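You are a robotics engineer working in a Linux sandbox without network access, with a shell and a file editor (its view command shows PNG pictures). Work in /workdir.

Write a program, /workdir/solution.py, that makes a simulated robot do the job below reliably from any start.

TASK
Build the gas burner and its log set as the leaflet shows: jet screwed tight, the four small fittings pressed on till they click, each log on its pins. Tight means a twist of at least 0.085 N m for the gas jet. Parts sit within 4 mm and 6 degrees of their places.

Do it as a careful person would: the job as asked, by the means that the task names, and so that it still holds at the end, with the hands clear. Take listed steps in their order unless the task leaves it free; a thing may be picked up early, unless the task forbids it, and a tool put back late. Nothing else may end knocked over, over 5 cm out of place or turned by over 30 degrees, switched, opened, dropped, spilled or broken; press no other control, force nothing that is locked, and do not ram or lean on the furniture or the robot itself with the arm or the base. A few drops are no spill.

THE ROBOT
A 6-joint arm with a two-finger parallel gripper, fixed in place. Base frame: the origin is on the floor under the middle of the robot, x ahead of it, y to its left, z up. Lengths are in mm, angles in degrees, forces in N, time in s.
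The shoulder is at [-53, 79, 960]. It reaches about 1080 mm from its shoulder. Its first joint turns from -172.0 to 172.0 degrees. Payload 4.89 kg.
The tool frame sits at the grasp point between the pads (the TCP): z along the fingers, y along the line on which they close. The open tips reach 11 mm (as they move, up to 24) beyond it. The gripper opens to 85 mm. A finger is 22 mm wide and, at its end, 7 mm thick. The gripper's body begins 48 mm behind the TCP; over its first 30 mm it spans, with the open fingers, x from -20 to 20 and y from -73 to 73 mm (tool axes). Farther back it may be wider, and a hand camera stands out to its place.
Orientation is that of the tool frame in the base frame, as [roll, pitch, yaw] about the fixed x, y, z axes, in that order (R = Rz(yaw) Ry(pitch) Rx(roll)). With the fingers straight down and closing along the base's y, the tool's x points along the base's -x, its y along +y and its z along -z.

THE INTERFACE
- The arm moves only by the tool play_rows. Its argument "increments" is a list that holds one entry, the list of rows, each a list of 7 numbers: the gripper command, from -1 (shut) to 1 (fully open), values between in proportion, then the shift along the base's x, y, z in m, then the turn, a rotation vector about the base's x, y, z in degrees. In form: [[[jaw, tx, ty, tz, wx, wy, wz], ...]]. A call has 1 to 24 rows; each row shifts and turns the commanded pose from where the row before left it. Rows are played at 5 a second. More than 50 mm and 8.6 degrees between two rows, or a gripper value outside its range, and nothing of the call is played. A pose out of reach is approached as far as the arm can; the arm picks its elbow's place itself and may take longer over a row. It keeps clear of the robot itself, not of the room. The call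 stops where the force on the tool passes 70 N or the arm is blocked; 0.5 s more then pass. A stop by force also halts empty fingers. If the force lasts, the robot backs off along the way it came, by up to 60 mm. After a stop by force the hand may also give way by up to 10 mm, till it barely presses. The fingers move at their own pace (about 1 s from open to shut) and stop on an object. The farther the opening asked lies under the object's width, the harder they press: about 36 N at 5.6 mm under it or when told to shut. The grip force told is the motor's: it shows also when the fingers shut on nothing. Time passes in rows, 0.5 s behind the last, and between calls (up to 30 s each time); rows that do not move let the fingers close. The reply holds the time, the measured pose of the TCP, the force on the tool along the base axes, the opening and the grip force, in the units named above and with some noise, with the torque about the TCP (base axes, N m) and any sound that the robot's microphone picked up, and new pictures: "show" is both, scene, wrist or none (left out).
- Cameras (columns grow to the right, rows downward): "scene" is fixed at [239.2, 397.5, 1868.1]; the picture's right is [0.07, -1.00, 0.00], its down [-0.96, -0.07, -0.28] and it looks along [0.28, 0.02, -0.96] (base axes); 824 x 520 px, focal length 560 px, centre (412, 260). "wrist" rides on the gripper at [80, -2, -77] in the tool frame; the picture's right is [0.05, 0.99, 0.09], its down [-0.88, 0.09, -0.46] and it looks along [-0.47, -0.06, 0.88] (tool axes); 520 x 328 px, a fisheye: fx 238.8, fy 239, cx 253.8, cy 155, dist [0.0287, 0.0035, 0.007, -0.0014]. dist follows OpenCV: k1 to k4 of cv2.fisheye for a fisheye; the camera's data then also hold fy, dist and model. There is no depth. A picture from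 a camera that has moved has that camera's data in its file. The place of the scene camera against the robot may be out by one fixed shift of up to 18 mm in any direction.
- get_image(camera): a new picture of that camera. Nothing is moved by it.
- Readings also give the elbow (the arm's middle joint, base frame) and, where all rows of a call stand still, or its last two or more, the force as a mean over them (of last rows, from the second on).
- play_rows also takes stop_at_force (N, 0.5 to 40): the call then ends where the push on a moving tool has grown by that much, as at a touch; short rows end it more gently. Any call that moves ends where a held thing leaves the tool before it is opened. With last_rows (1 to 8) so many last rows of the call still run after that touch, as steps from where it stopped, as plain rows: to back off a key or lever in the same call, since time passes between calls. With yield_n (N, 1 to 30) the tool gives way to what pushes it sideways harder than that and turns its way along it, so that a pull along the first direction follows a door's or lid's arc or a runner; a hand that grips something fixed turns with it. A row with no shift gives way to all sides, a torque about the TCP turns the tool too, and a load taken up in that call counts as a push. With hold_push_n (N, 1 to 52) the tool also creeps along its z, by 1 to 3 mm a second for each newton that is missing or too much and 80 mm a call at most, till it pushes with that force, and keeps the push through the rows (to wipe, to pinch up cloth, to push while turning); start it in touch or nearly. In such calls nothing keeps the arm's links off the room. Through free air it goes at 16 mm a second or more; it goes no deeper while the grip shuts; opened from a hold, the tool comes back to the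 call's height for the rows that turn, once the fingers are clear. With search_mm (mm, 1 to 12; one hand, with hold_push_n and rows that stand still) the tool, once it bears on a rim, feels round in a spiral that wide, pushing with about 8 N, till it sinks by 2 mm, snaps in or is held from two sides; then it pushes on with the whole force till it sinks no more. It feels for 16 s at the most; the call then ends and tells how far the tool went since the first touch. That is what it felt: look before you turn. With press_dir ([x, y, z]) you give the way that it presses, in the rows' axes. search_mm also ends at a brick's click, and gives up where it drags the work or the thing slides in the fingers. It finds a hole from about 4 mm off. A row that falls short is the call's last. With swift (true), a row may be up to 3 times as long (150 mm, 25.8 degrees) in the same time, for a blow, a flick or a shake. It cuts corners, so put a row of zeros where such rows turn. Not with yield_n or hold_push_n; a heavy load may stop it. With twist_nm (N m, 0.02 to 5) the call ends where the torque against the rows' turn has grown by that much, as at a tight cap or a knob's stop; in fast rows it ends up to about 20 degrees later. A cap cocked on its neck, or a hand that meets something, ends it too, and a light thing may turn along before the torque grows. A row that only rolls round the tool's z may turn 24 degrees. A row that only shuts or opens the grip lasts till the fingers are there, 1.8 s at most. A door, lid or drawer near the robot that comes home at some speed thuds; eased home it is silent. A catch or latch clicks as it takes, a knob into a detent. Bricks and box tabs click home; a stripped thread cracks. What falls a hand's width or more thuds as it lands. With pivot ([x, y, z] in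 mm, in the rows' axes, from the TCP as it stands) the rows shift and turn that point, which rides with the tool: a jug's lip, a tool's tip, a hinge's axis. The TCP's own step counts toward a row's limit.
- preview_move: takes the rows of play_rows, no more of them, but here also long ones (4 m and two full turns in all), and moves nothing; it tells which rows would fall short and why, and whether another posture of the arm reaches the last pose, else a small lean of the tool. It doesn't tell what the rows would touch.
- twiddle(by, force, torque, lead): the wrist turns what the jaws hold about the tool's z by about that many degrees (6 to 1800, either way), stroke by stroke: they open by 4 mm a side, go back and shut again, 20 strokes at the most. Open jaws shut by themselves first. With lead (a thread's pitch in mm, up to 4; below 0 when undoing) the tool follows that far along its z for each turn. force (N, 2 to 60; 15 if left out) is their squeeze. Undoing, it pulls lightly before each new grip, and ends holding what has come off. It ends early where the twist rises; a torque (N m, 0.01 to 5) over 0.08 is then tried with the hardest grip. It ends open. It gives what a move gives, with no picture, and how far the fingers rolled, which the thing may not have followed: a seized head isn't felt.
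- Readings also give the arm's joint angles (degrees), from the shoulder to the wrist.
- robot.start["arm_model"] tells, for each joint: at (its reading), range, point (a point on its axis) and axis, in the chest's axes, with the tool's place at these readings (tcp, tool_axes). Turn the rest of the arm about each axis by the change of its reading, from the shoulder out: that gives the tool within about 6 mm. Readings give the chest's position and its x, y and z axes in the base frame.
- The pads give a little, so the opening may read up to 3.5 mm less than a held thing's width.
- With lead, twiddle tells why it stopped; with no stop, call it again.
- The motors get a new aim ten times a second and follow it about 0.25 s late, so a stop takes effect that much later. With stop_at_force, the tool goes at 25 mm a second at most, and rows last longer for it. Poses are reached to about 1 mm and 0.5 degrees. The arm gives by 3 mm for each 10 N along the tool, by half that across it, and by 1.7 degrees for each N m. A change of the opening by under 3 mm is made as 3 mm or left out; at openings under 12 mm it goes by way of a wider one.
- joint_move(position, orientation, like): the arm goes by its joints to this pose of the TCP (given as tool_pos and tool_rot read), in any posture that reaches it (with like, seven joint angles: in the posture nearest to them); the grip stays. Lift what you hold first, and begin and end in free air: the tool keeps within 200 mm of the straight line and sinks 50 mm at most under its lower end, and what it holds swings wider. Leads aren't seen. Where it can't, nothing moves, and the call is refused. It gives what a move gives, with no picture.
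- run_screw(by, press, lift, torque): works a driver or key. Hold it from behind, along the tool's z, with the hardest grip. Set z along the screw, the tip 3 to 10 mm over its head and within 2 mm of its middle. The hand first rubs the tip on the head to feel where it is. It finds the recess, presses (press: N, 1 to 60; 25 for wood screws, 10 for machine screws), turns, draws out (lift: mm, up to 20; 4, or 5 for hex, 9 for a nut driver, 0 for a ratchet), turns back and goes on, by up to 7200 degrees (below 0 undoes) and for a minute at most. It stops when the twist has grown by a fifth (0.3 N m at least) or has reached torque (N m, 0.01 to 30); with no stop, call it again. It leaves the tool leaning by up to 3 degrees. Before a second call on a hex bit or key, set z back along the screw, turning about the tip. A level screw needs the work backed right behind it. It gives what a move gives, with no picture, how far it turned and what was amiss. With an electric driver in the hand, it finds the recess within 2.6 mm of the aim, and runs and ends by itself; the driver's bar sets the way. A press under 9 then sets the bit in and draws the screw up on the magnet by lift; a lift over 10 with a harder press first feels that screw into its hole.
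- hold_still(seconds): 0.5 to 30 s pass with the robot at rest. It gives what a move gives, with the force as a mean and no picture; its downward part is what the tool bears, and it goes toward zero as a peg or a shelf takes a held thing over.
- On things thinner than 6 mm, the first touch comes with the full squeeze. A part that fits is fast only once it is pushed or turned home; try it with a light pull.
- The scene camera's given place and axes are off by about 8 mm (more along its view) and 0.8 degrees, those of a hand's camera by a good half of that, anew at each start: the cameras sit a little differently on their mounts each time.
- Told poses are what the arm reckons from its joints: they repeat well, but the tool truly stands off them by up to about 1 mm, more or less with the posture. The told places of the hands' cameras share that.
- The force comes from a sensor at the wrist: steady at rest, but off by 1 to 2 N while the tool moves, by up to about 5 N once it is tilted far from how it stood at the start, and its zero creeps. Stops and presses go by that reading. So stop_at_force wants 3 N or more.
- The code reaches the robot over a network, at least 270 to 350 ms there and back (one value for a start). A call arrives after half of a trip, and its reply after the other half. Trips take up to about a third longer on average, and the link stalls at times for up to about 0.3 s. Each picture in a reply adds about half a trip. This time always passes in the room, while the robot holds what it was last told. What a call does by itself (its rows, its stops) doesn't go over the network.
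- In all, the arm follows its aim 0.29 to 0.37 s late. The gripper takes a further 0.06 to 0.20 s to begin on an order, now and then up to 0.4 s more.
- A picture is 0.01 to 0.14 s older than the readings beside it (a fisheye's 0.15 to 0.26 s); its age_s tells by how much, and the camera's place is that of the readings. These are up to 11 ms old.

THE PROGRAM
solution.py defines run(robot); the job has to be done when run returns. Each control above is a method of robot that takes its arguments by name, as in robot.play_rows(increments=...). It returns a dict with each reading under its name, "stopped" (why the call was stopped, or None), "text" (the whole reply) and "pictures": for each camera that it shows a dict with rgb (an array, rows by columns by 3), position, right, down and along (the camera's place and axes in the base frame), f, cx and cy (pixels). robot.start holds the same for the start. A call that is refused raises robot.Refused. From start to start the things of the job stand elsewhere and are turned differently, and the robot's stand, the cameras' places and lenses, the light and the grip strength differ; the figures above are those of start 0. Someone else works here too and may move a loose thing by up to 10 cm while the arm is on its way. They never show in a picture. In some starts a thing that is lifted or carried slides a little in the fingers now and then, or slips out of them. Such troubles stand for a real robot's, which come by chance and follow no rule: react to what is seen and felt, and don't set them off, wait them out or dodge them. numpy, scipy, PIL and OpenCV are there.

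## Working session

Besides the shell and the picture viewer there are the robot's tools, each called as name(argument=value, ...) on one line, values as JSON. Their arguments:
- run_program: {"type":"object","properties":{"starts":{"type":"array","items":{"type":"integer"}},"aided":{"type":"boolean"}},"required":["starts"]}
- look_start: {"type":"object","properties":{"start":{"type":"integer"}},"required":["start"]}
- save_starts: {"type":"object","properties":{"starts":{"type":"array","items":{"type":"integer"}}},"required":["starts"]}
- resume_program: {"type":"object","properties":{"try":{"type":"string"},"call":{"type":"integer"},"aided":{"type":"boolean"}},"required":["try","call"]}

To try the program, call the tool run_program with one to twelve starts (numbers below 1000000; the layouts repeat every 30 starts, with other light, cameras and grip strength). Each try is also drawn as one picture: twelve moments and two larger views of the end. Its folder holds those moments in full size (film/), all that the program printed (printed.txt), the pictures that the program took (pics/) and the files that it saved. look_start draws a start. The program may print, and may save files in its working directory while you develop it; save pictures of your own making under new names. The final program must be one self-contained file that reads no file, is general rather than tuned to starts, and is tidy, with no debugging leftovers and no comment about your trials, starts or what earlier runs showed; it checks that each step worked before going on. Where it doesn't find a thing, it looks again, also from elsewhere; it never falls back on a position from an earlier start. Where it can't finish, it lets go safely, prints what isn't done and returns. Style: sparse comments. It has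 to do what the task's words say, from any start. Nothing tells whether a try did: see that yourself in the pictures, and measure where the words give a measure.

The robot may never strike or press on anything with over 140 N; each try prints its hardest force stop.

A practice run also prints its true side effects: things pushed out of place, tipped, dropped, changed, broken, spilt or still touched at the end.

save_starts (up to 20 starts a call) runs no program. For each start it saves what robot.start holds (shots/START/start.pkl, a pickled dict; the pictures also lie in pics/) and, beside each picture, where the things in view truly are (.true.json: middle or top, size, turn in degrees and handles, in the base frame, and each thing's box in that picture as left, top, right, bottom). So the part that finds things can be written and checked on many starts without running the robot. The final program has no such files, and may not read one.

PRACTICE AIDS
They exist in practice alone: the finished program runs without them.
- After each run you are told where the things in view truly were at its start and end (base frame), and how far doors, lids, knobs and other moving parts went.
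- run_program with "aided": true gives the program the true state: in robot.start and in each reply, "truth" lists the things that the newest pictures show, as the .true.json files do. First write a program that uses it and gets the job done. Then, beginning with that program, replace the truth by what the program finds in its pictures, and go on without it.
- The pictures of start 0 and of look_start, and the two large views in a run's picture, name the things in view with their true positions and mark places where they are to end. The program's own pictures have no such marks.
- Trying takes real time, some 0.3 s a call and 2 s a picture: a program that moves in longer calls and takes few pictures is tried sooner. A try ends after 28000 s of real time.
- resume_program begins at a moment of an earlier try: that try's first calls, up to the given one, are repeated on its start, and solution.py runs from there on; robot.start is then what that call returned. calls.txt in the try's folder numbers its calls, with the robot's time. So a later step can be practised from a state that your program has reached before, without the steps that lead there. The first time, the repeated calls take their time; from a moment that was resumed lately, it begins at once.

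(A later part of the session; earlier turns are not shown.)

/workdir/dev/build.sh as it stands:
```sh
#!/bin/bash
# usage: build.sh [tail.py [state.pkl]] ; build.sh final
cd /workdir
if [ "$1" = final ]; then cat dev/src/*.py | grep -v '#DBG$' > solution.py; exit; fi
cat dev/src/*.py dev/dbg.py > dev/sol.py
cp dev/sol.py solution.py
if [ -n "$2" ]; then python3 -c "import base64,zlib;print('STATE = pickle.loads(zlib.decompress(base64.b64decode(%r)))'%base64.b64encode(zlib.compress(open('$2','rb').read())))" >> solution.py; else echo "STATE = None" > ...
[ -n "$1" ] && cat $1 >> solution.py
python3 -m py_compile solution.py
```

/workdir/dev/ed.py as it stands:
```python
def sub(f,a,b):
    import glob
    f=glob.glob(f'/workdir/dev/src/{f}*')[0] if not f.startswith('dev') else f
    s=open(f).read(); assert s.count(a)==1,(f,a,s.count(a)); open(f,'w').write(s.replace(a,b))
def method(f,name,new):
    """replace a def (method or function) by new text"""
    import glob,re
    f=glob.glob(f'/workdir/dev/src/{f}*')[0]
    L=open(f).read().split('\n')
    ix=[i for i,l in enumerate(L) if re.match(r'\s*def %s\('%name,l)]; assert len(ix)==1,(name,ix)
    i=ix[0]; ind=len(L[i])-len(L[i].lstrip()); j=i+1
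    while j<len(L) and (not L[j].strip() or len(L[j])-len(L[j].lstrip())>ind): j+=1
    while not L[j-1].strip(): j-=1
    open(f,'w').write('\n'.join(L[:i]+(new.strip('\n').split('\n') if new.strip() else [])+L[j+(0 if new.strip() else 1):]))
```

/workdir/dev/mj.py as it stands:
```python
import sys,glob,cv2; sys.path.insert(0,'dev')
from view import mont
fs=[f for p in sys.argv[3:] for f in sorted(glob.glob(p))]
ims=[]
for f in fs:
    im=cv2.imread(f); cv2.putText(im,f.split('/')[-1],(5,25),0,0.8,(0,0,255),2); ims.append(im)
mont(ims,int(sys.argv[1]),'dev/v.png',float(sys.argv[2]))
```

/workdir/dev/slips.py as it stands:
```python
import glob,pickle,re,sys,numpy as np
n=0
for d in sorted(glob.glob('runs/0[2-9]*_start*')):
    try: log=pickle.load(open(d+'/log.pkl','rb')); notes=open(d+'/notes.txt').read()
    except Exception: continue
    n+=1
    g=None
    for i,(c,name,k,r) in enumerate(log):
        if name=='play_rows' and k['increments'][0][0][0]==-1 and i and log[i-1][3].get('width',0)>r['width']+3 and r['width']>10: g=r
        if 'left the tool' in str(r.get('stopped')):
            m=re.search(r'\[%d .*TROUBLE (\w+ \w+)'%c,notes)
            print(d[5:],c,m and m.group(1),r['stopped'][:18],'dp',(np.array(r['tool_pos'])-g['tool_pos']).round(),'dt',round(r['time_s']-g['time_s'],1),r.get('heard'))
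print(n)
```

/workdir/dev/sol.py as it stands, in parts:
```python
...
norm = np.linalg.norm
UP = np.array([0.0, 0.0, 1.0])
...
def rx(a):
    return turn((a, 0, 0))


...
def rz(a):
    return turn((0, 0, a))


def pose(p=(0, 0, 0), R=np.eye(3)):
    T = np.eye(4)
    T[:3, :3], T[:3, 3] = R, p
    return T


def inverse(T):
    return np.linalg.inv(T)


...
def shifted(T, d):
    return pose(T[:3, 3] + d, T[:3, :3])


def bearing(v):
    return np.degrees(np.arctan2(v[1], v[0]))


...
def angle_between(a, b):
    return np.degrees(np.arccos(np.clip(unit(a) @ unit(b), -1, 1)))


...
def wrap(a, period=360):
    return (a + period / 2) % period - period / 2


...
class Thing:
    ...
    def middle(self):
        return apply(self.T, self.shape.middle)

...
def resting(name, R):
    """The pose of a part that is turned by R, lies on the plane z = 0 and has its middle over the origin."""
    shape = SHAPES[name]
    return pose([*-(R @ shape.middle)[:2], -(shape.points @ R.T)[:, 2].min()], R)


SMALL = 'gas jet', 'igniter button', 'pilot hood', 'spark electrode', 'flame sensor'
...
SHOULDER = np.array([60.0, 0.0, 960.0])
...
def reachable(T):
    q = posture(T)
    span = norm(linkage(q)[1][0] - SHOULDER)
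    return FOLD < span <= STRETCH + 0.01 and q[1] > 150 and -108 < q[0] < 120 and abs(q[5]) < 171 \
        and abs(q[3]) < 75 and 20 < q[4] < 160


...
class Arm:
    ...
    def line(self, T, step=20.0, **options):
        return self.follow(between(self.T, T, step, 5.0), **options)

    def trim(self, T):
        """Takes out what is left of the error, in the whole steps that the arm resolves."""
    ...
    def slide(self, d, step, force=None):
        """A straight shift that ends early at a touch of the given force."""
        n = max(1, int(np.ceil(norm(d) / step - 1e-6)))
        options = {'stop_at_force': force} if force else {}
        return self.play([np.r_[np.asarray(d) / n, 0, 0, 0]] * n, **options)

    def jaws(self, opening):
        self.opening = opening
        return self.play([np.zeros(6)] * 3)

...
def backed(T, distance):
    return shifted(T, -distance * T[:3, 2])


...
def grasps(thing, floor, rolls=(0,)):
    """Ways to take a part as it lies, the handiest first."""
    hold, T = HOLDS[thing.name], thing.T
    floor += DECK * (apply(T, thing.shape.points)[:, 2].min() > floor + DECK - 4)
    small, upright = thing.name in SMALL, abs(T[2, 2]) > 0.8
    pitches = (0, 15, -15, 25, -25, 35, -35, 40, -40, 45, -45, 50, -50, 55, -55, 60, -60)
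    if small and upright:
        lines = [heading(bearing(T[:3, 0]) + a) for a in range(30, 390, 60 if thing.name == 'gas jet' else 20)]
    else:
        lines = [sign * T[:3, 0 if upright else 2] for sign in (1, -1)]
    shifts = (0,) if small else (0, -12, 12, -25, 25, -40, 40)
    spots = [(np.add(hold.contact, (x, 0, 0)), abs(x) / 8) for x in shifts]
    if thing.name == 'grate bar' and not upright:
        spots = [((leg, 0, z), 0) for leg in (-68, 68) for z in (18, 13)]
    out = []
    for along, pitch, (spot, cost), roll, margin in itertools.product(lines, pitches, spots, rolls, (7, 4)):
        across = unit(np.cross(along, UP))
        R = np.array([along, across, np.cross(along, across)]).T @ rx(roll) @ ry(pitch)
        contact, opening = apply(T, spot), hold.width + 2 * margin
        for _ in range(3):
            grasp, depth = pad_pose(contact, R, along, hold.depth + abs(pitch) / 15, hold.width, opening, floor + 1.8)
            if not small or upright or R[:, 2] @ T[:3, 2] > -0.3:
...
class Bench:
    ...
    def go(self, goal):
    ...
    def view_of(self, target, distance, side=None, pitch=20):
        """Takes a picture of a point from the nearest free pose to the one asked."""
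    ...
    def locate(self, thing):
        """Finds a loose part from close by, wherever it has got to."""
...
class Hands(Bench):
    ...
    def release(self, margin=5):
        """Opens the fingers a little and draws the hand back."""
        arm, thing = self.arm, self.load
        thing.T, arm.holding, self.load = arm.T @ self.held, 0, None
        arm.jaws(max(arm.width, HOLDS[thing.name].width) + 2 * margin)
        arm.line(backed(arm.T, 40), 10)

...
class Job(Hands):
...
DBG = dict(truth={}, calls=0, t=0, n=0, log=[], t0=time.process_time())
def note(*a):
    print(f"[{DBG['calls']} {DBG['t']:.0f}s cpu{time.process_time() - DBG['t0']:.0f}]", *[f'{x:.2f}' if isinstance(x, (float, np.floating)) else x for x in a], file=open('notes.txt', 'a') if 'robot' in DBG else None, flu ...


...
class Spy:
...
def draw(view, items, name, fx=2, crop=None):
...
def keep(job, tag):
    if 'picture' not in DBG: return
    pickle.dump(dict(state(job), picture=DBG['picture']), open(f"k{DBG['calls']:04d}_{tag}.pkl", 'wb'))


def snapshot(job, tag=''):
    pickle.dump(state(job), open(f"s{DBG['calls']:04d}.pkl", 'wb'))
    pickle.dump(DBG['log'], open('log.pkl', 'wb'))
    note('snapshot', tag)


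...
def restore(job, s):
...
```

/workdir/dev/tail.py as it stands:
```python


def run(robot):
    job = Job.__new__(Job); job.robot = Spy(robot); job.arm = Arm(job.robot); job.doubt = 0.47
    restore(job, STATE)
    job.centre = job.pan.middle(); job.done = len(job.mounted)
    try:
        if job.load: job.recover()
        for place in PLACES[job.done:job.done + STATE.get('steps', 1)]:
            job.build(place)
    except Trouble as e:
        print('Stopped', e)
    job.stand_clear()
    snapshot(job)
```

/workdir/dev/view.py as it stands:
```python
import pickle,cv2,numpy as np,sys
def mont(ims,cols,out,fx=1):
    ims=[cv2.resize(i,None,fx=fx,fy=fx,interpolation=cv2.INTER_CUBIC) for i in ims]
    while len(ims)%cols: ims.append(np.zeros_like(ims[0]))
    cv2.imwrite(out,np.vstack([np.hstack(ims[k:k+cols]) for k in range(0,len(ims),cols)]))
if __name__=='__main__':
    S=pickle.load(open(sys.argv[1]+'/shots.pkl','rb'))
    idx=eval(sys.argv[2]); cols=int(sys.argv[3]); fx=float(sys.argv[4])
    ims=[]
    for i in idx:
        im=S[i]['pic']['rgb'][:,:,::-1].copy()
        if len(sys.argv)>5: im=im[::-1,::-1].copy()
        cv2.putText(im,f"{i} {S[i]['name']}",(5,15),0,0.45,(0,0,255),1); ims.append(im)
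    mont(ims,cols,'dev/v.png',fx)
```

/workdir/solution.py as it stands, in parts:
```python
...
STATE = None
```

run_program(starts=[102,103,104,105,106,107,108,109,90,94,100,110], aided=true)

```text
start 102: the program ran to its end; ended at 1195 s after 535 calls; force stops 0; side effects: none; picture: runs/038_start102/film.png
truly, at the start (base frame, mm): burner bar middle [431.0, 757.0, 753.0], turned 42.0 degrees; grate bar middle [892.0, 477.0, 777.0], turned -163.0 degrees; grate bar middle [685.0, 310.0, 777.0], turned 6.0 degrees; oak log middle [291.0, 705.0, 762.0], turned 55.0 degrees; ash log middle [274.0, 954.0, 762.0], turned -92.0 degrees; birch log middle [736.0, 394.0, 750.0], turned -53.0 degrees; charred log middle [823.0, 416.0, 750.0], turned -45.0 degrees; birch log middle [740.0, 211.0, 750.0], turned 37.0 degrees; gas jet middle [952.0, 338.0, 747.0], turned 59.0 degrees; pilot hood middle [657.0, 660.0, 747.0], turned 20.0 degrees; spark electrode middle [880.0, 272.0, 746.0], turned 29.0 degrees; flame sensor middle [869.0, 156.0, 745.0], turned 66.0 degrees; igniter button middle [548.0, 271.0, 748.0], turned -102.0 degrees
truly, at the end (base frame, mm): burner bar middle [524.0, 535.0, 783.0], turned -42.0 degrees; grate bar middle [586.0, 480.0, 793.0], turned -41.0 degrees; grate bar middle [467.0, 586.0, 793.0], turned -41.0 degrees; oak log middle [556.0, 567.0, 834.0], turned -42.0 degrees; ash log middle [497.0, 499.0, 834.0], turned 138.0 degrees; birch log middle [467.0, 586.0, 856.0], turned -106.0 degrees; charred log middle [526.0, 533.0, 856.0], turned -132.0 degrees; birch log middle [585.0, 480.0, 856.0], turned 23.0 degrees; pilot hood middle [394.0, 512.0, 776.0], turned 155.0 degrees; spark electrode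 middle [427.0, 482.0, 778.0], turned -87.0 degrees; flame sensor middle [461.0, 452.0, 780.0], turned -90.0 degrees; igniter button middle [540.0, 382.0, 768.0], turned 114.0 degrees; burner pan middle [515.0, 520.0, 763.0], turned -42.0 degrees; wooden rest middle [442.0, 745.0, 742.0], turned -41.0 degrees; leaflet middle [770.0, 798.0, 870.0], turned -42.0 degrees
gas jet: tightened with 0.31 N m
burner bar: the part slipped out of the fingers
The burner and its log set are built.

start 103: the program ran to its end; ended at 1044 s after 453 calls; force stops 0; side effects: none; picture: runs/038_start103/film.png
truly, at the start (base frame, mm): burner bar middle [414.0, 654.0, 746.0], turned 40.0 degrees; grate bar middle [826.0, 402.0, 770.0], turned 59.0 degrees; grate bar middle [685.0, 131.0, 770.0], turned -63.0 degrees; oak log middle [347.0, 740.0, 756.0], turned 41.0 degrees; ash log middle [259.0, 877.0, 756.0], turned -28.0 degrees; birch log middle [801.0, 221.0, 743.0], turned 148.0 degrees; charred log middle [721.0, 50.0, 743.0], turned -8.0 degrees; birch log middle [856.0, 261.0, 743.0], turned -50.0 degrees; gas jet middle [584.0, 152.0, 741.0], turned -81.0 degrees; pilot hood middle [703.0, 351.0, 740.0], turned 34.0 degrees; spark electrode middle [820.0, 72.0, 740.0], turned -14.0 degrees; flame sensor middle [446.0, 273.0, 738.0], turned -65.0 degrees; igniter button middle [615.0, 285.0, 742.0], turned 59.0 degrees; burner pan middle [521.0, 468.0, 756.0], turned -51.0 degrees
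truly, at the end (base frame, mm): burner bar middle [532.0, 482.0, 776.0], turned -51.0 degrees; grate bar middle [483.0, 541.0, 786.0], turned 129.0 degrees; grate bar middle [585.0, 417.0, 786.0], turned 129.0 degrees; oak log middle [569.0, 508.0, 828.0], turned 129.0 degrees; ash log middle [499.0, 451.0, 828.0], turned 129.0 degrees; birch log middle [484.0, 541.0, 849.0], turned 64.0 degrees; charred log middle [534.0, 480.0, 849.0], turned 39.0 degrees; birch log middle [584.0, 419.0, 849.0], turned 14.0 degrees; pilot hood middle [400.0, 480.0, 769.0], turned 153.0 degrees; spark electrode middle [428.0, 445.0, 771.0], turned -66.0 degrees; flame sensor middle [456.0, 410.0, 773.0], turned -83.0 degrees; igniter button middle [523.0, 328.0, 762.0], turned 100.0 degrees; burner pan middle [520.0, 468.0, 756.0], turned -51.0 degrees; wooden rest middle [430.0, 685.0, 735.0], turned -42.0 degrees; leaflet middle [697.0, 739.0, 864.0], turned -49.0 degrees
gas jet: tightened with 0.23 N m
The burner and its log set are built.

start 104: the program ran to its end; ended at 1632 s after 722 calls; force stops 0; side effects: none; picture: runs/038_start104/film.png
truly, at the start (base frame, mm): burner bar middle [365.0, 673.0, 752.0], turned 44.0 degrees; grate bar middle [849.0, 483.0, 778.0], turned 22.0 degrees; grate bar middle [586.0, 253.0, 778.0], turned 11.0 degrees; oak log middle [162.0, 841.0, 764.0], turned 35.0 degrees; ash log middle [222.0, 719.0, 764.0], turned 57.0 degrees; birch log middle [700.0, 218.0, 751.0], turned 35.0 degrees; charred log middle [828.0, 187.0, 751.0], turned -150.0 degrees; birch log middle [787.0, 364.0, 751.0], turned -50.0 degrees; gas jet middle [594.0, 678.0, 749.0], turned -93.0 degrees; pilot hood middle [719.0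, 447.0, 748.0], turned 105.0 degrees; spark electrode middle [655.0, 348.0, 748.0], turned 101.0 degrees; flame sensor middle [378.0, 438.0, 746.0], turned -77.0 degrees; igniter button middle [701.0, 519.0, 750.0], turned -31.0 degrees
truly, at the end (base frame, mm): burner bar middle [497.0, 547.0, 784.0], turned -47.0 degrees; grate bar middle [554.0, 486.0, 794.0], turned 133.0 degrees; grate bar middle [445.0, 604.0, 794.0], turned -47.0 degrees; oak log middle [162.0, 841.0, 764.0], turned 35.0 degrees; ash log middle [173.0, 750.0, 755.0], turned 58.0 degrees; birch log middle [700.0, 218.0, 751.0], turned 35.0 degrees; charred log middle [828.0, 187.0, 751.0], turned -150.0 degrees; birch log middle [787.0, 364.0, 751.0], turned -50.0 degrees; gas jet middle [415.0, 634.0, 771.0], turned 134.0 degrees; pilot hood middle [365.0, 536.0, 777.0], turned 175.0 degrees; spark electrode middle [396.0, 503.0, 779.0], turned -64.0 degrees; flame sensor middle [427.0, 470.0, 781.0], turned -78.0 degrees; igniter button middle [499.0, 394.0, 770.0], turned 48.0 degrees
gas jet: tightened with 0.30 N m
ash log: the part slipped out of the fingers
ash log: the ash log is not to be seen
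ash log: the ash log is not to be seen
ash log: the ash log is not to be seen
ash log: the ash log is not to be seen
ash log: the ash log is not to be seen
Stopped: the ash log could not be mounted. Not done: ash log, oak log, birch log, birch log, charred log

start 105: the program ran to its end; ended at 1096 s after 469 calls; force stops 0; side effects: none; picture: runs/038_start105/film.png
truly, at the start (base frame, mm): burner bar middle [813.0, 68.0, 764.0], turned -24.0 degrees; grate bar middle [484.0, -315.0, 788.0], turned -113.0 degrees; grate bar middle [438.0, -393.0, 788.0], turned -123.0 degrees; oak log middle [942.0, 85.0, 773.0], turned -19.0 degrees; ash log middle [1004.0, 298.0, 773.0], turned -2.0 degrees; birch log middle [358.0, -540.0, 761.0], turned -114.0 degrees; charred log middle [638.0, -587.0, 761.0], turned 89.0 degrees; birch log middle [572.0, -419.0, 761.0], turned -129.0 degrees; gas jet middle [709.0, -366.0, 758.0], turned -4.0 degrees; pilot hood middle [627.0, -438.0, 758.0], turned -174.0 degrees; spark electrode middle [848.0, -221.0, 757.0], turned 97.0 degrees; flame sensor middle [750.0, -426.0, 756.0], turned -4.0 degrees; igniter button middle [513.0, -131.0, 759.0], turned 40.0 degrees
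truly, at the end (base frame, mm): burner bar middle [731.0, -139.0, 794.0], turned -106.0 degrees; grate bar middle [752.0, -65.0, 804.0], turned -106.0 degrees; grate bar middle [708.0, -218.0, 804.0], turned 74.0 degrees; oak log middle [773.0, -154.0, 845.0], turned 74.0 degrees; ash log middle [686.0, -130.0, 845.0], turned -106.0 degrees; birch log middle [709.0, -218.0, 867.0], turned 139.0 degrees; charred log middle [730.0, -142.0, 867.0], turned 164.0 degrees; birch log middle [751.0, -67.0, 867.0], turned -170.0 degrees; pilot hood middle [652.0, -32.0, 787.0], turned 89.0 degrees; spark electrode middle [640.0, -75.0, 789.0], turned -104.0 degrees; flame sensor middle [628.0, -119.0, 791.0], turned -167.0 degrees; igniter button middle [600.0, -220.0, 779.0], turned 41.0 degrees; burner pan middle [713.0, -137.0, 774.0], turned -106.0 degrees; wooden rest middle [816.0, 56.0, 753.0], turned -116.0 degrees; leaflet middle [1063.0, -250.0, 882.0], turned -123.0 degrees
gas jet: tightened with 0.35 N m
birch log: the part slipped out of the fingers
The burner and its log set are built.

start 106: the program ran to its end; ended at 982 s after 438 calls; force stops 0; side effects: none; picture: runs/038_start106/film.png
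truly, at the start (base frame, mm): burner bar middle [392.0, 726.0, 759.0], turned 38.0 degrees; grate bar middle [701.0, 343.0, 783.0], turned 117.0 degrees; grate bar middle [715.0, 283.0, 783.0], turned -58.0 degrees; oak log middle [397.0, 853.0, 768.0], turned 33.0 degrees; ash log middle [167.0, 814.0, 768.0], turned -157.0 degrees; birch log middle [848.0, 224.0, 756.0], turned -38.0 degrees; charred log middle [891.0, 532.0, 756.0], turned -15.0 degrees; birch log middle [869.0, 383.0, 756.0], turned -48.0 degrees; gas jet middle [595.0, 291.0, 753.0], turned 171.0 degrees; pilot hood middle [404.0, 404.0, 752.0], turned -40.0 degrees; spark electrode middle [768.0, 485.0, 752.0], turned 19.0 degrees; flame sensor middle [524.0, 295.0, 751.0], turned 131.0 degrees; igniter button middle [717.0, 200.0, 754.0], turned 39.0 degrees
truly, at the end (base frame, mm): burner bar middle [549.0, 541.0, 789.0], turned -59.0 degrees; grate bar middle [509.0, 608.0, 799.0], turned 121.0 degrees; grate bar middle [591.0, 471.0, 799.0], turned -59.0 degrees; oak log middle [589.0, 562.0, 840.0], turned 121.0 degrees; ash log middle [512.0, 515.0, 840.0], turned 121.0 degrees; birch log middle [591.0, 471.0, 862.0], turned -174.0 degrees; charred log middle [550.0, 539.0, 862.0], turned -149.0 degrees; birch log middle [509.0, 607.0, 862.0], turned -124.0 degrees; pilot hood middle [417.0, 558.0, 782.0], turned 151.0 degrees; spark electrode middle [440.0, 520.0, 784.0], turned -43.0 degrees; flame sensor middle [463.0, 481.0, 786.0], turned -74.0 degrees; igniter button middle [517.0, 391.0, 774.0], turned 3.0 degrees; burner pan middle [535.0, 530.0, 769.0], turned -59.0 degrees; wooden rest middle [386.0, 744.0, 748.0], turned -57.0 degrees; leaflet middle [762.0, 852.0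, 876.0], turned -48.0 degrees
gas jet: tightened with 0.26 N m
The burner and its log set are built.

start 107: the program ran to its end; ended at 1070 s after 477 calls; force stops 0; side effects: none; picture: runs/038_start107/film.png
truly, at the start (base frame, mm): burner bar middle [301.0, 605.0, 749.0], turned 69.0 degrees; grate bar middle [637.0, 267.0, 773.0], turned -34.0 degrees; grate bar middle [736.0, 278.0, 773.0], turned 138.0 degrees; oak log middle [170.0, 732.0, 758.0], turned -146.0 degrees; ash log middle [210.0, 580.0, 758.0], turned -118.0 degrees; birch log middle [858.0, 520.0, 746.0], turned -19.0 degrees; charred log middle [787.0, 91.0, 746.0], turned 134.0 degrees; birch log middle [864.0, 254.0, 746.0], turned 119.0 degrees; gas jet middle [742.0, 525.0, 743.0], turned 74.0 degrees; pilot hood middle [570.0, 284.0, 743.0], turned -50.0 degrees; spark electrode middle [599.0, 614.0, 742.0], turned 52.0 degrees; flame sensor middle [686.0, 414.0, 741.0], turned 9.0 degrees; igniter button middle [521.0, 279.0, 744.0], turned -105.0 degrees; burner pan middle [483.0, 487.0, 759.0], turned -36.0 degrees; wooden rest middle [302.0, 591.0, 738.0], turned -37.0 degrees
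truly, at the end (base frame, mm): burner bar middle [491.0, 503.0, 779.0], turned -37.0 degrees; grate bar middle [429.0, 549.0, 789.0], turned -36.0 degrees; grate bar middle [558.0, 454.0, 789.0], turned 144.0 degrees; oak log middle [520.0, 538.0, 830.0], turned 144.0 degrees; ash log middle [467.0, 465.0, 830.0], turned 144.0 degrees; birch log middle [430.0, 548.0, 852.0], turned -101.0 degrees; charred log middle [494.0, 502.0, 852.0], turned 54.0 degrees; birch log middle [557.0, 455.0, 852.0], turned -151.0 degrees; pilot hood middle [364.0, 468.0, 772.0], turned 161.0 degrees; spark electrode middle [400.0, 441.0, 774.0], turned -96.0 degrees; flame sensor middle [436.0, 415.0, 776.0], turned -65.0 degrees; igniter button middle [520.0, 352.0, 765.0], turned 70.0 degrees; burner pan middle [483.0, 487.0, 759.0], turned -36.0 degrees; wooden rest middle [302.0, 591.0, 738.0], turned -37.0 degrees; leaflet middle [595.0, 823.0, 867.0], turned -46.0 degrees
gas jet: tightened with 0.27 N m
The burner and its log set are built.

start 108: the program ran to its end; ended at 1095 s after 498 calls; force stops 0; side effects: none; picture: runs/038_start108/film.png
truly, at the start (base frame, mm): burner bar middle [252.0, 752.0, 749.0], turned 64.0 degrees; grate bar middle [559.0, 347.0, 773.0], turned -42.0 degrees; grate bar middle [21.0, 855.0, 773.0], turned -28.0 degrees; oak log middle [175.0, 797.0, 759.0], turned 57.0 degrees; ash log middle [784.0, 365.0, 759.0], turned 127.0 degrees; birch log middle [695.0, 267.0, 746.0], turned 123.0 degrees; charred log middle [838.0, 602.0, 746.0], turned 119.0 degrees; birch log middle [713.0, 654.0, 746.0], turned 39.0 degrees; gas jet middle [586.0, 499.0, 744.0], turned 100.0 degrees; pilot hood middle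 [316.0, 457.0, 743.0], turned 118.0 degrees; spark electrode middle [375.0, 416.0, 743.0], turned -116.0 degrees; flame sensor middle [515.0, 708.0, 741.0], turned 129.0 degrees; igniter button middle [490.0, 382.0, 745.0], turned 133.0 degrees
truly, at the end (base frame, mm): burner bar middle [412.0, 618.0, 779.0], turned -36.0 degrees; grate bar middle [350.0, 663.0, 789.0], turned -35.0 degrees; grate bar middle [479.0, 571.0, 789.0], turned -36.0 degrees; oak log middle [441.0, 654.0, 831.0], turned -35.0 degrees; ash log middle [388.0, 581.0, 831.0], turned -35.0 degrees; birch log middle [480.0, 571.0, 852.0], turned 29.0 degrees; charred log middle [415.0, 617.0, 852.0], turned -125.0 degrees; birch log middle [351.0, 663.0, 852.0], turned 80.0 degrees; pilot hood middle [285.0, 582.0, 772.0], turned 168.0 degrees; spark electrode middle [321.0, 556.0, 774.0], turned -35.0 degrees; flame sensor middle [358.0, 529.0, 776.0], turned -65.0 degrees; igniter button middle [443.0, 468.0, 765.0], turned -171.0 degrees; burner pan middle [404.0, 602.0, 759.0], turned -36.0 degrees; wooden rest middle [255.0, 767.0, 738.0], turned -35.0 degrees; leaflet middle [529.0, 900.0, 867.0], turned -30.0 degrees
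gas jet: tightened with 0.26 N m
The burner and its log set are built.

start 109: the program ran to its end; ended at 1048 s after 458 calls; force stops 0; side effects: none; picture: runs/038_start109/film.png
truly, at the start (base frame, mm): burner bar middle [337.0, 788.0, 761.0], turned 53.0 degrees; grate bar middle [662.0, 330.0, 784.0], turned -32.0 degrees; grate bar middle [807.0, 340.0, 784.0], turned -136.0 degrees; oak log middle [147.0, 861.0, 770.0], turned 60.0 degrees; ash log middle [247.0, 812.0, 770.0], turned -114.0 degrees; birch log middle [719.0, 229.0, 757.0], turned 70.0 degrees; charred log middle [751.0, 583.0, 757.0], turned 21.0 degrees; birch log middle [829.0, 397.0, 757.0], turned -46.0 degrees; gas jet middle [570.0, 275.0, 755.0], turned -17.0 degrees; pilot hood middle [536.0, 367.0, 754.0], turned 24.0 degrees; spark electrode middle [604.0, 355.0, 754.0], turned 126.0 degrees; flame sensor middle [472.0, 401.0, 752.0], turned -61.0 degrees; igniter button middle [788.0, 223.0, 756.0], turned 44.0 degrees; burner pan middle [484.0, 616.0, 770.0], turned -45.0 degrees
truly, at the end (base frame, mm): burner bar middle [494.0, 630.0, 790.0], turned -44.0 degrees; grate bar middle [439.0, 685.0, 800.0], turned 135.0 degrees; grate bar middle [553.0, 573.0, 800.0], turned -45.0 degrees; oak log middle [528.0, 660.0, 842.0], turned 135.0 degrees; ash log middle [465.0, 597.0, 842.0], turned -45.0 degrees; birch log middle [553.0, 573.0, 863.0], turned -160.0 degrees; charred log middle [496.0, 628.0, 863.0], turned -135.0 degrees; birch log middle [439.0, 684.0, 863.0], turned -110.0 degrees; pilot hood middle [362.0, 614.0, 783.0], turned 165.0 degrees; spark electrode middle [394.0, 583.0, 785.0], turned -46.0 degrees; flame sensor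 middle [426.0, 551.0, 787.0], turned -87.0 degrees; igniter button middle [501.0, 477.0, 776.0], turned 15.0 degrees; burner pan middle [484.0, 616.0, 770.0], turned -45.0 degrees; wooden rest middle [368.0, 804.0, 749.0], turned -40.0 degrees; leaflet middle [708.0, 881.0, 878.0], turned -47.0 degrees
gas jet: tightened with 0.33 N m
The burner and its log set are built.

start 90: the program ran to its end; ended at 935 s after 394 calls; force stops 0; side effects: none; picture: runs/038_start90/film.png
truly, at the start (base frame, mm): burner bar middle [357.0, 583.0, 753.0], turned 38.0 degrees; grate bar middle [644.0, 172.0, 777.0], turned -55.0 degrees; grate bar middle [684.0, 84.0, 777.0], turned 147.0 degrees; oak log middle [347.0, 880.0, 763.0], turned 57.0 degrees; ash log middle [299.0, 670.0, 763.0], turned -119.0 degrees; birch log middle [758.0, 82.0, 750.0], turned -135.0 degrees; charred log middle [733.0, 479.0, 750.0], turned 140.0 degrees; birch log middle [863.0, 312.0, 750.0], turned -46.0 degrees; gas jet middle [510.0, 184.0, 748.0], turned 144.0 degrees; pilot hood middle [882.0, 37.0, 747.0], turned 69.0 degrees; spark electrode middle [790.0, 294.0, 747.0], turned -168.0 degrees; flame sensor middle [486.0, 270.0, 745.0], turned -173.0 degrees; igniter button middle [564.0, 219.0, 749.0], turned -146.0 degrees; burner pan middle [541.0, 432.0, 763.0], turned -52.0 degrees
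truly, at the end (base frame, mm): burner bar middle [553.0, 444.0, 783.0], turned -52.0 degrees; grate bar middle [506.0, 505.0, 793.0], turned -52.0 degrees; grate bar middle [604.0, 379.0, 793.0], turned 128.0 degrees; oak log middle [591.0, 470.0, 835.0], turned -52.0 degrees; ash log middle [520.0, 415.0, 835.0], turned 128.0 degrees; birch log middle [604.0, 380.0, 856.0], turned 13.0 degrees; charred log middle [556.0, 443.0, 856.0], turned -142.0 degrees; birch log middle [507.0, 505.0, 856.0], turned 63.0 degrees; pilot hood middle [421.0, 446.0, 776.0], turned 143.0 degrees; spark electrode middle [448.0, 410.0, 778.0], turned -79.0 degrees; flame sensor middle [476.0, 375.0, 780.0], turned -67.0 degrees; igniter button middle [540.0, 292.0, 769.0], turned -125.0 degrees; burner pan middle [541.0, 432.0, 763.0], turned -52.0 degrees; wooden rest middle [341.0, 561.0, 742.0], turned -49.0 degrees; leaflet middle [827.0, 666.0, 871.0], turned -56.0 degrees
gas jet: tightened with 0.28 N m
The burner and its log set are built.

start 94: the program ran to its end; ended at 1188 s after 519 calls; force stops 0; side effects: none; picture: runs/038_start94/film.png
truly, at the start (base frame, mm): burner bar middle [254.0, 711.0, 748.0], turned 64.0 degrees; grate bar middle [676.0, 516.0, 772.0], turned -44.0 degrees; grate bar middle [650.0, 369.0, 772.0], turned -34.0 degrees; oak log middle [165.0, 747.0, 758.0], turned 59.0 degrees; ash log middle [-33.0, 827.0, 758.0], turned 174.0 degrees; birch log middle [820.0, 342.0, 745.0], turned -57.0 degrees; charred log middle [814.0, 648.0, 745.0], turned -135.0 degrees; birch log middle [644.0, 716.0, 745.0], turned 145.0 degrees; gas jet middle [402.0, 471.0, 743.0], turned 125.0 degrees; pilot hood middle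 [686.0, 279.0, 742.0], turned -31.0 degrees; spark electrode middle [751.0, 471.0, 742.0], turned 71.0 degrees; flame sensor middle [443.0, 777.0, 740.0], turned 38.0 degrees; igniter button middle [468.0, 386.0, 744.0], turned -63.0 degrees; burner pan middle [432.0, 622.0, 758.0], turned -30.0 degrees; wooden rest middle [245.0, 727.0, 737.0], turned -30.0 degrees
truly, at the end (base frame, mm): burner bar middle [438.0, 638.0, 778.0], turned -30.0 degrees; grate bar middle [372.0, 678.0, 788.0], turned -30.0 degrees; grate bar middle [510.0, 597.0, 788.0], turned 150.0 degrees; oak log middle [463.0, 676.0, 830.0], turned 150.0 degrees; ash log middle [418.0, 599.0, 830.0], turned 150.0 degrees; birch log middle [509.0, 597.0, 851.0], turned 35.0 degrees; charred log middle [441.0, 637.0, 851.0], turned 60.0 degrees; birch log middle [372.0, 677.0, 851.0], turned 85.0 degrees; pilot hood middle [315.0, 590.0, 771.0], turned 148.0 degrees; spark electrode middle [354.0, 568.0, 773.0], turned -44.0 degrees; flame sensor middle [392.0, 545.0, 775.0], turned -43.0 degrees; igniter button middle [483.0, 492.0, 764.0], turned -170.0 degrees; burner pan middle [432.0, 622.0, 758.0], turned -30.0 degrees; wooden rest middle [245.0, 727.0, 737.0], turned -30.0 degrees; leaflet middle [563.0, 960.0, 866.0], turned -33.0 degrees
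gas jet: tightened with 0.25 N m
The burner and its log set are built.

start 100: the program ran to its end; ended at 1093 s after 474 calls; force stops 0; side effects: none; picture: runs/038_start100/film.png
truly, at the start (base frame, mm): burner bar middle [370.0, 830.0, 757.0], turned 59.0 degrees; grate bar middle [623.0, 268.0, 780.0], turned 55.0 degrees; grate bar middle [632.0, 412.0, 780.0], turned -27.0 degrees; oak log middle [276.0, 836.0, 766.0], turned -114.0 degrees; ash log middle [142.0, 882.0, 766.0], turned -155.0 degrees; birch log middle [801.0, 264.0, 753.0], turned -115.0 degrees; charred log middle [746.0, 512.0, 753.0], turned 121.0 degrees; birch log middle [903.0, 524.0, 753.0], turned -53.0 degrees; gas jet middle [730.0, 700.0, 751.0], turned -30.0 degrees; pilot hood middle [628.0, 693.0, 750.0], turned -23.0 degrees; spark electrode middle [504.0, 371.0, 750.0], turned -83.0 degrees; flame sensor middle [350.0, 502.0, 749.0], turned -158.0 degrees; igniter button middle [454.0, 405.0, 752.0], turned -121.0 degrees
truly, at the end (base frame, mm): burner bar middle [506.0, 631.0, 787.0], turned -53.0 degrees; grate bar middle [556.0, 565.0, 796.0], turned -53.0 degrees; grate bar middle [461.0, 694.0, 796.0], turned -53.0 degrees; oak log middle [544.0, 657.0, 838.0], turned 127.0 degrees; ash log middle [472.0, 603.0, 838.0], turned -53.0 degrees; birch log middle [556.0, 566.0, 859.0], turned 12.0 degrees; charred log middle [508.0, 629.0, 859.0], turned 37.0 degrees; birch log middle [461.0, 693.0, 859.0], turned -118.0 degrees; pilot hood middle [374.0, 635.0, 780.0], turned -53.0 degrees; spark electrode middle [401.0, 599.0, 782.0], turned -53.0 degrees; flame sensor middle [428.0, 563.0, 784.0], turned -83.0 degrees; igniter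 button middle [491.0, 479.0, 772.0], turned 142.0 degrees; burner pan middle [495.0, 619.0, 766.0], turned -53.0 degrees; wooden rest middle [358.0, 819.0, 745.0], turned -24.0 degrees; leaflet middle [756.0, 847.0, 874.0], turned -35.0 degrees
gas jet: tightened with 0.24 N m
The burner and its log set are built.

start 110: the program ran to its end; ended at 1207 s after 517 calls; force stops 0; side effects: none; picture: runs/038_start110/film.png
truly, at the start (base frame, mm): burner bar middle [351.0, 685.0, 761.0], turned 48.0 degrees; grate bar middle [646.0, 249.0, 784.0], turned 54.0 degrees; grate bar middle [293.0, 874.0, 784.0], turned -16.0 degrees; oak log middle [306.0, 732.0, 770.0], turned 44.0 degrees; ash log middle [763.0, 375.0, 770.0], turned 49.0 degrees; birch log middle [787.0, 152.0, 757.0], turned -7.0 degrees; charred log middle [968.0, 304.0, 757.0], turned -160.0 degrees; birch log middle [720.0, 592.0, 757.0], turned 132.0 degrees; gas jet middle [888.0, 408.0, 755.0], turned -10.0 degrees; pilot hood middle [387.0, 460.0, 754.0], turned -98.0 degrees; spark electrode middle [830.0, 279.0, 754.0], turned -45.0 degrees; flame sensor middle [993.0, 482.0, 753.0], turned 114.0 degrees; igniter button middle [661.0, 338.0, 756.0], turned 137.0 degrees; burner pan middle [522.0, 545.0, 770.0], turned -45.0 degrees; wooden rest middle [347.0, 681.0, 749.0], turned -45.0 degrees
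truly, at the end (base frame, mm): burner bar middle [532.0, 559.0, 791.0], turned -45.0 degrees; grate bar middle [478.0, 614.0, 800.0], turned -45.0 degrees; grate bar middle [590.0, 500.0, 800.0], turned -45.0 degrees; oak log middle [566.0, 589.0, 842.0], turned -45.0 degrees; ash log middle [502.0, 525.0, 842.0], turned 135.0 degrees; birch log middle [590.0, 502.0, 863.0], turned 20.0 degrees; charred log middle [534.0, 557.0, 863.0], turned 45.0 degrees; birch log middle [479.0, 613.0, 863.0], turned -110.0 degrees; pilot hood middle [400.0, 544.0, 784.0], turned 150.0 degrees; spark electrode middle [432.0, 512.0, 786.0], turned -44.0 degrees; flame sensor middle [464.0, 480.0, 788.0], turned 29.0 degrees; igniter button middle [537.0, 406.0, 776.0], turned -147.0 degrees; burner pan middle [522.0, 545.0, 770.0], turned -45.0 degrees; wooden rest middle [347.0, 681.0, 749.0], turned -45.0 degrees; leaflet middle [727.0, 843.0, 878.0], turned -43.0 degrees
gas jet: tightened with 0.44 N m
The burner and its log set are built.
```

```bash
cd /workdir && dev/sum.sh 038
```

```text
== 038_start90 ga bu pi sp fl ig gr gr as oa bi bi ch JUDGE ok 1.66
== 038_start94 ga f bu f pi f sp f fl ig gr gr as oa f bi bi ch JUDGE ok 1.64
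== 038_start100 f ga f bu pi sp fl ig gr gr as oa RAKE@392 bi bi ch JUDGE ok 1.83
== 038_start102 f ga <97 stopped in row 4: the held thing left the tool; the comman>
   [97 burner bar the part slipped out of the fingers] bu pi f sp f fl ig gr.38 gr f (meas@405 0.48) gr.49 (spot@418 0.45) as (reg@457 0.64) (reg@460 0.56) oa bi bi ch JUDGE ok 1.41
== 038_start103 ga bu pi f sp fl ig gr gr as oa bi bi ch JUDGE ok 1.69
== 038_start104 ga bu pix4 sp fl ig gr gr <338 stopped in row 5: the held thing left the tool; the comman>
   [338 ash log the part slipped out of the fingers] (spot@342 0.0) (spot@349 0.0) (spot@363 0.0) (spot@377 0.0) (spot@391 0.0)
   [391 ash log the ash log is not to be seen] (spot@396 0.0) (spot@403 0.0) (spot@417 0.0) (spot@431 0.0) (spot@445 0.0)
   [445 ash log the ash log is not to be seen] (spot@450 0.0) (spot@457 0.0) (spot@471 0.0) (spot@485 0.0) (spot@499 0.38) (spot@502 0.27) (spot@509 0.34) (spot@523 0.0) (spot@537 0.0) (spot@551 0.0)
   [551 ash log the ash log is not to be seen] (spot@556 0.23) (spot@563 0.29) (spot@577 0.0) (spot@591 0.0) (spot@605 0.36) (spot@608 0.25) (spot@615 0.33) (spot@629 0.0) (spot@643 0.0) (spot@657 0.0)
   [657 ash log the ash log is not to be seen] (spot@662 0.23) (spot@669 0.41) (spot@671 0.23) (spot@678 0.35) (spot@692 0.0) (spot@706 0.0) (spot@720 0.0)
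   [720 ash log the ash log is not to be seen]
   [722 [('ash log', np.float64(384.3), 75.0, 123), ('oak log', np.float64(460.5), 82.0, 0), ('birch log', np.]
== 038_start105 gax2 bu pi sp f fl ig gr gr (spot@312 0.53) as oa (spot@373 0.49) <381 stopped in row 4: the held thing left the tool; the comman>
   [381 birch log the part slipped out of the fingers] bi bi ch JUDGE ok 1.49
== 038_start106 ga bu pi f sp fl ig gr gr as oa bi bi ch JUDGE ok 1.09
== 038_start107 ga bu pi f sp f fl ig gr gr as oa bi bi ch JUDGE ok 1.84
== 038_start108 ga f bu pi sp fl ig gr gr as oa bi bi RAKE@453 ch JUDGE ok 2.32
== 038_start109 (meas@44 0.5) ga f bu (last@121 0.25) pi sp fl ig gr.54 gr as oa bi bi ch JUDGE ok 1.68
== 038_start110 f (last@34 0.00) (spot@36 0.07) ga f bu pi sp RAKE@209 RAKE@217 (spot@228 0.0) f fl ig gr gr as oa bi bi ch JUDGE ok 1.70
```

```bash
cd /workdir && python3 dev/slips.py | tail -5; awk -F'[][ ]' '$2>=328 && $2<=350' runs/038_start104/notes.txt | cut -c1-200; awk -F'[][ ]' '$2>=365 && $2<=420' runs/038_start102/notes.txt | cut -c1-170 | grep 'check\|meas\|spot\|fetch'; python3 dev/mj.py 3 0.5 runs/038_start104/d033*_last.jpg runs/038_start104/d0342* runs/038_start104/d0349* runs/038_start102/d03[6-9]*check.jpg runs/038_start102/d041*check.jpg
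```

```text
037_start62 358 grate bar stopped in row 1:  dp [88. 50. 44.] dt 8.5 None
038_start102 97 burner bar stopped in row 4:  dp [-0. -0. 25.] dt 1.7 None
038_start104 338 ash log stopped in row 5:  dp [  2.  -2. 121.] dt 3.6 None
038_start105 381 birch log stopped in row 4:  dp [ -0.   0. 151.] dt 3.6 None
62
[331 747s cpu42] last look 0.77 [ 0.16 -0.24  0.  ] off [ 0.2 -0.5 -0.5] yaw 57.0 tilt 0
[336 756s cpu42] gripped 40.10 [-0.5 -0.4  1.3] [-0.08 -0.43 -0.36]
[337 758s cpu42] lifted 40.10 [-0.3 -0.1 -2. ] [ 0.02 -0.03  0.  ]
[338 760s cpu43]    > play_rows stopped in row 5: the held thing left the tool; the commanded pose is now the measured one {} [0.2, 0.3, 0.6] 0.00
[338 760s cpu43] TROUBLE ash log the part slipped out of the fingers
[342 769s cpu43] spot ash log 0 None
[349 785s cpu44] spot ash log 0 None
[365 839s cpu47] check grate bar [0.45 0.46 0.16] [-0.2   0.18  0.22] 0.75 off [ 0.3 -0.3 -0.4] yaw -42.0 tilt 0
[367 845s cpu47] spot grate bar 1.10 off [ 1.1 -0.2 -0.1] yaw -163.0 tilt 0
[367 845s cpu48] fetch grate bar 8 3.16 [ 22. 808. 805.  10.  91.  95.] [830.47 120.53 738.15]
[379 873s cpu48] measure 4 [ 0.22 -0.5  -0.26] [ 1.66  0.34 -0.04] 0.78 off [0.3 0.3 0.3] yaw 180.0 tilt 2
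[389 896s cpu49] spot grate bar 1.11 off [ 0.6 -0.3 -0.1] yaw 180.0 tilt 0
[401 926s cpu49] measure 4 [ 0.39 -0.45 -0.22] [0.47 0.36 0.17] 0.66 off [ 1.5 -0.1  0.7] yaw -42.0 tilt 0
[405 931s cpu50] measure 4 [ 0.13  0.06 -0.39] [ 0.38  0.06 -0.01] 0.48 off [ 0.9 -0.2  1.1] yaw -41.0 tilt 1
[415 948s cpu50] check grate bar [0.04 0.09 0.16] [-0.09 -0.27  0.1 ] 0.49 off [ 1.   0.3 -0.2] yaw -41.0 tilt 0
[418 958s cpu50] spot ash log 0.45 off [ 0.7 -0.1  0.8] yaw -92.0 tilt 0
```

View /workdir/dev/v.png

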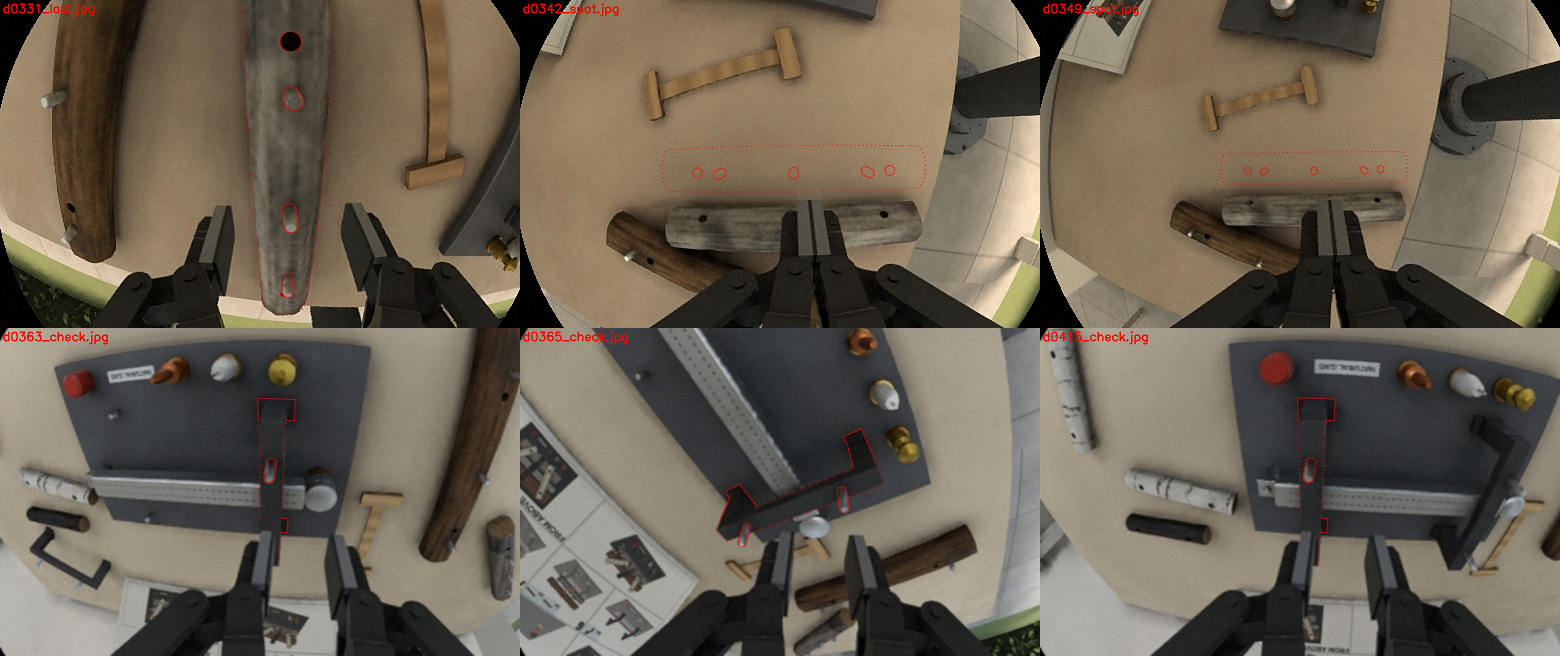

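```bash
cd /workdir && cat > dev/e1.py <<'P'
import sys,re,glob; sys.path.insert(0,'dev')
from ed import *
sub('06',"""    small, upright = thing.name in SMALL, abs(T[2, 2]) > 0.8
""","""    small, upright = thing.name in SMALL, abs(T[2, 2]) > 0.8
    by_leg = thing.name == 'grate bar' and not upright
""")
sub('06',"T[:3, 0 if upright else 2]","T[:3, 2 if small or by_leg else 0]")
sub('06',"    if thing.name == 'grate bar' and not upright:\n","    if by_leg:\n")
P
python3 dev/e1.py; cat > dev/ex1.py <<'P'


def truth_of(job, thing):
    v = job.view_of(thing.middle(), 220); draw(v, [], 'lie'); keep(job, 'lie')
    t = min(DBG['truth'][thing.name], key=lambda t: norm(thing.middle() - t['centre']))
    note('TRUTH', t, 'expected', thing.middle(), angle_between(thing.T[:3, 2], UP), job.table.height)
    return t


def run(robot):
    job = Job.__new__(Job); job.robot = Spy(robot); arm = job.arm = Arm(job.robot); job.doubt = 0.47
    restore(job, STATE)
    job.centre = job.pan.middle(); job.done = len(job.mounted)
    for name, roll, by in (('ash log', 25, 52), ('birch log', 20, 45), ('charred log', 20, 45), ('oak log', 25, 52)):
        thing = min((t for t in job.things if t.name == name), key=lambda t: norm(t.middle() - SHOULDER))
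        job.locate(thing)
        tilt = 0
        try:
            for k in range(4):
                x = thing.T[:3, 0]
                opts = [g for r in (roll, roll - 5, roll - 10, roll - 15) for g in grasps(thing, job.table.height, (r, -r)) if abs(g.T[:3, 2] @ x) < 0.1 and np.cross(-UP, g.T[:3, 2]) @ x < 0 and reachable(g.T)]
                g = opts[0]
                note('roll', angle_between(g.T[:3, 2], -UP))
                arm.jaws(g.opening); job.go(backed(g.T, 35)); arm.line(g.T, 8); arm.trim(g.T); arm.jaws(0)
                job.load, job.held = thing, inverse(g.T) @ thing.T
                note('width', arm.width)
                arm.slide(25 * UP, 8)
                lie = pose([*thing.middle()[:2], job.table.height], rz(bearing(x))) @ resting(name, rx(tilt + by))
                arm.line(shifted(lie, 25 * UP) @ inverse(job.held)); arm.slide(-26 * UP, 2, 4)
                note('short', (arm.T @ job.held)[2, 3] - lie[2, 3])
                job.release(4)
                t = truth_of(job, thing); tilt = t['tilt']
                thing.T = pose([*t['centre'][:2], job.table.height], rz(bearing(x) + wrap(t['yaw'] - bearing(x), 90))) @ resting(name, rx(tilt))
                if tilt < 5: break
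        except Exception as e:
            note('ERR', repr(e))
    snapshot(job)
P
ls runs/036_start62/s0*; dev/build.sh dev/ex1.py $(ls runs/036_start62/s0* | head -1)
```

```text
runs/036_start62/s0027.pkl
runs/036_start62/s0046.pkl
runs/036_start62/s0067.pkl
runs/036_start62/s0092.pkl
runs/036_start62/s0101.pkl
runs/036_start62/s0120.pkl
runs/036_start62/s0138.pkl
runs/036_start62/s0152.pkl
runs/036_start62/s0171.pkl
runs/036_start62/s0216.pkl
runs/036_start62/s0240.pkl
runs/036_start62/s0263.pkl
runs/036_start62/s0286.pkl
runs/036_start62/s0316.pkl
runs/036_start62/s0324.pkl
runs/036_start62/s0608.pkl
```

```bash
cd /workdir && dev/build.sh dev/ex1.py runs/037_start62/s0417.pkl; tail -3 runs/037_start62/calls.txt
```

```text
416 927.6 s play_rows
417 928.0 s get_image
418 930.8 s play_rows
```

resume_program(try="037_start62", call=417, aided=true)

```text
start 62: the program ran to its end; ended at 1163 s after 94 calls; force stops 0; side effects: none; picture: runs/039_start62/film.png
truly, at the start (base frame, mm): burner bar middle [621.0, -212.0, 745.0], turned -49.0 degrees; grate bar middle [278.0, -549.0, 770.0], turned -114.0 degrees; grate bar middle [167.0, -612.0, 770.0], turned -167.0 degrees; oak log middle [894.0, -83.0, 755.0], turned -26.0 degrees; ash log middle [738.0, -119.0, 755.0], turned 136.0 degrees; birch log middle [106.0, -766.0, 743.0], turned -167.0 degrees; charred log middle [472.0, -781.0, 743.0], turned -139.0 degrees; birch log middle [331.0, -725.0, 743.0], turned -135.0 degrees; gas jet middle [55.0, -673.0, 740.0], turned 7.0 degrees; pilot hood middle [279.0, -381.0, 739.0], turned 104.0 degrees; spark electrode middle [400.0, -631.0, 739.0], turned -2.0 degrees; flame sensor middle [285.0, -486.0, 738.0], turned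 137.0 degrees; igniter button middle [495.0, -630.0, 741.0], turned -89.0 degrees; burner pan middle [506.0, -397.0, 756.0], turned -133.0 degrees
truly, at the end (base frame, mm): burner bar middle [521.0, -407.0, 776.0], turned -133.0 degrees; grate bar middle [573.0, -351.0, 786.0], turned 48.0 degrees; grate bar middle [192.0, -534.0, 742.0], turned 94.0 degrees; oak log middle [883.0, -105.0, 755.0], turned -28.0 degrees; ash log middle [761.0, -94.0, 746.0], turned 136.0 degrees; birch log middle [103.0, -755.0, 743.0], turned -167.0 degrees; charred log middle [467.0, -775.0, 743.0], turned -139.0 degrees; birch log middle [331.0, -725.0, 743.0], turned -135.0 degrees; gas jet middle [602.0, -319.0, 762.0], turned -12.0 degrees; pilot hood middle [500.0, -276.0, 769.0], turned 63.0 degrees; spark electrode middle [470.0, -309.0, 771.0], turned -178.0 degrees; flame sensor middle [439.0, -342.0, 773.0], turned 168.0 degrees; igniter button middle [368.0, -420.0, 761.0], turned 79.0 degrees; wooden rest middle [661.0, -229.0, 735.0], turned -152.0 degrees
```

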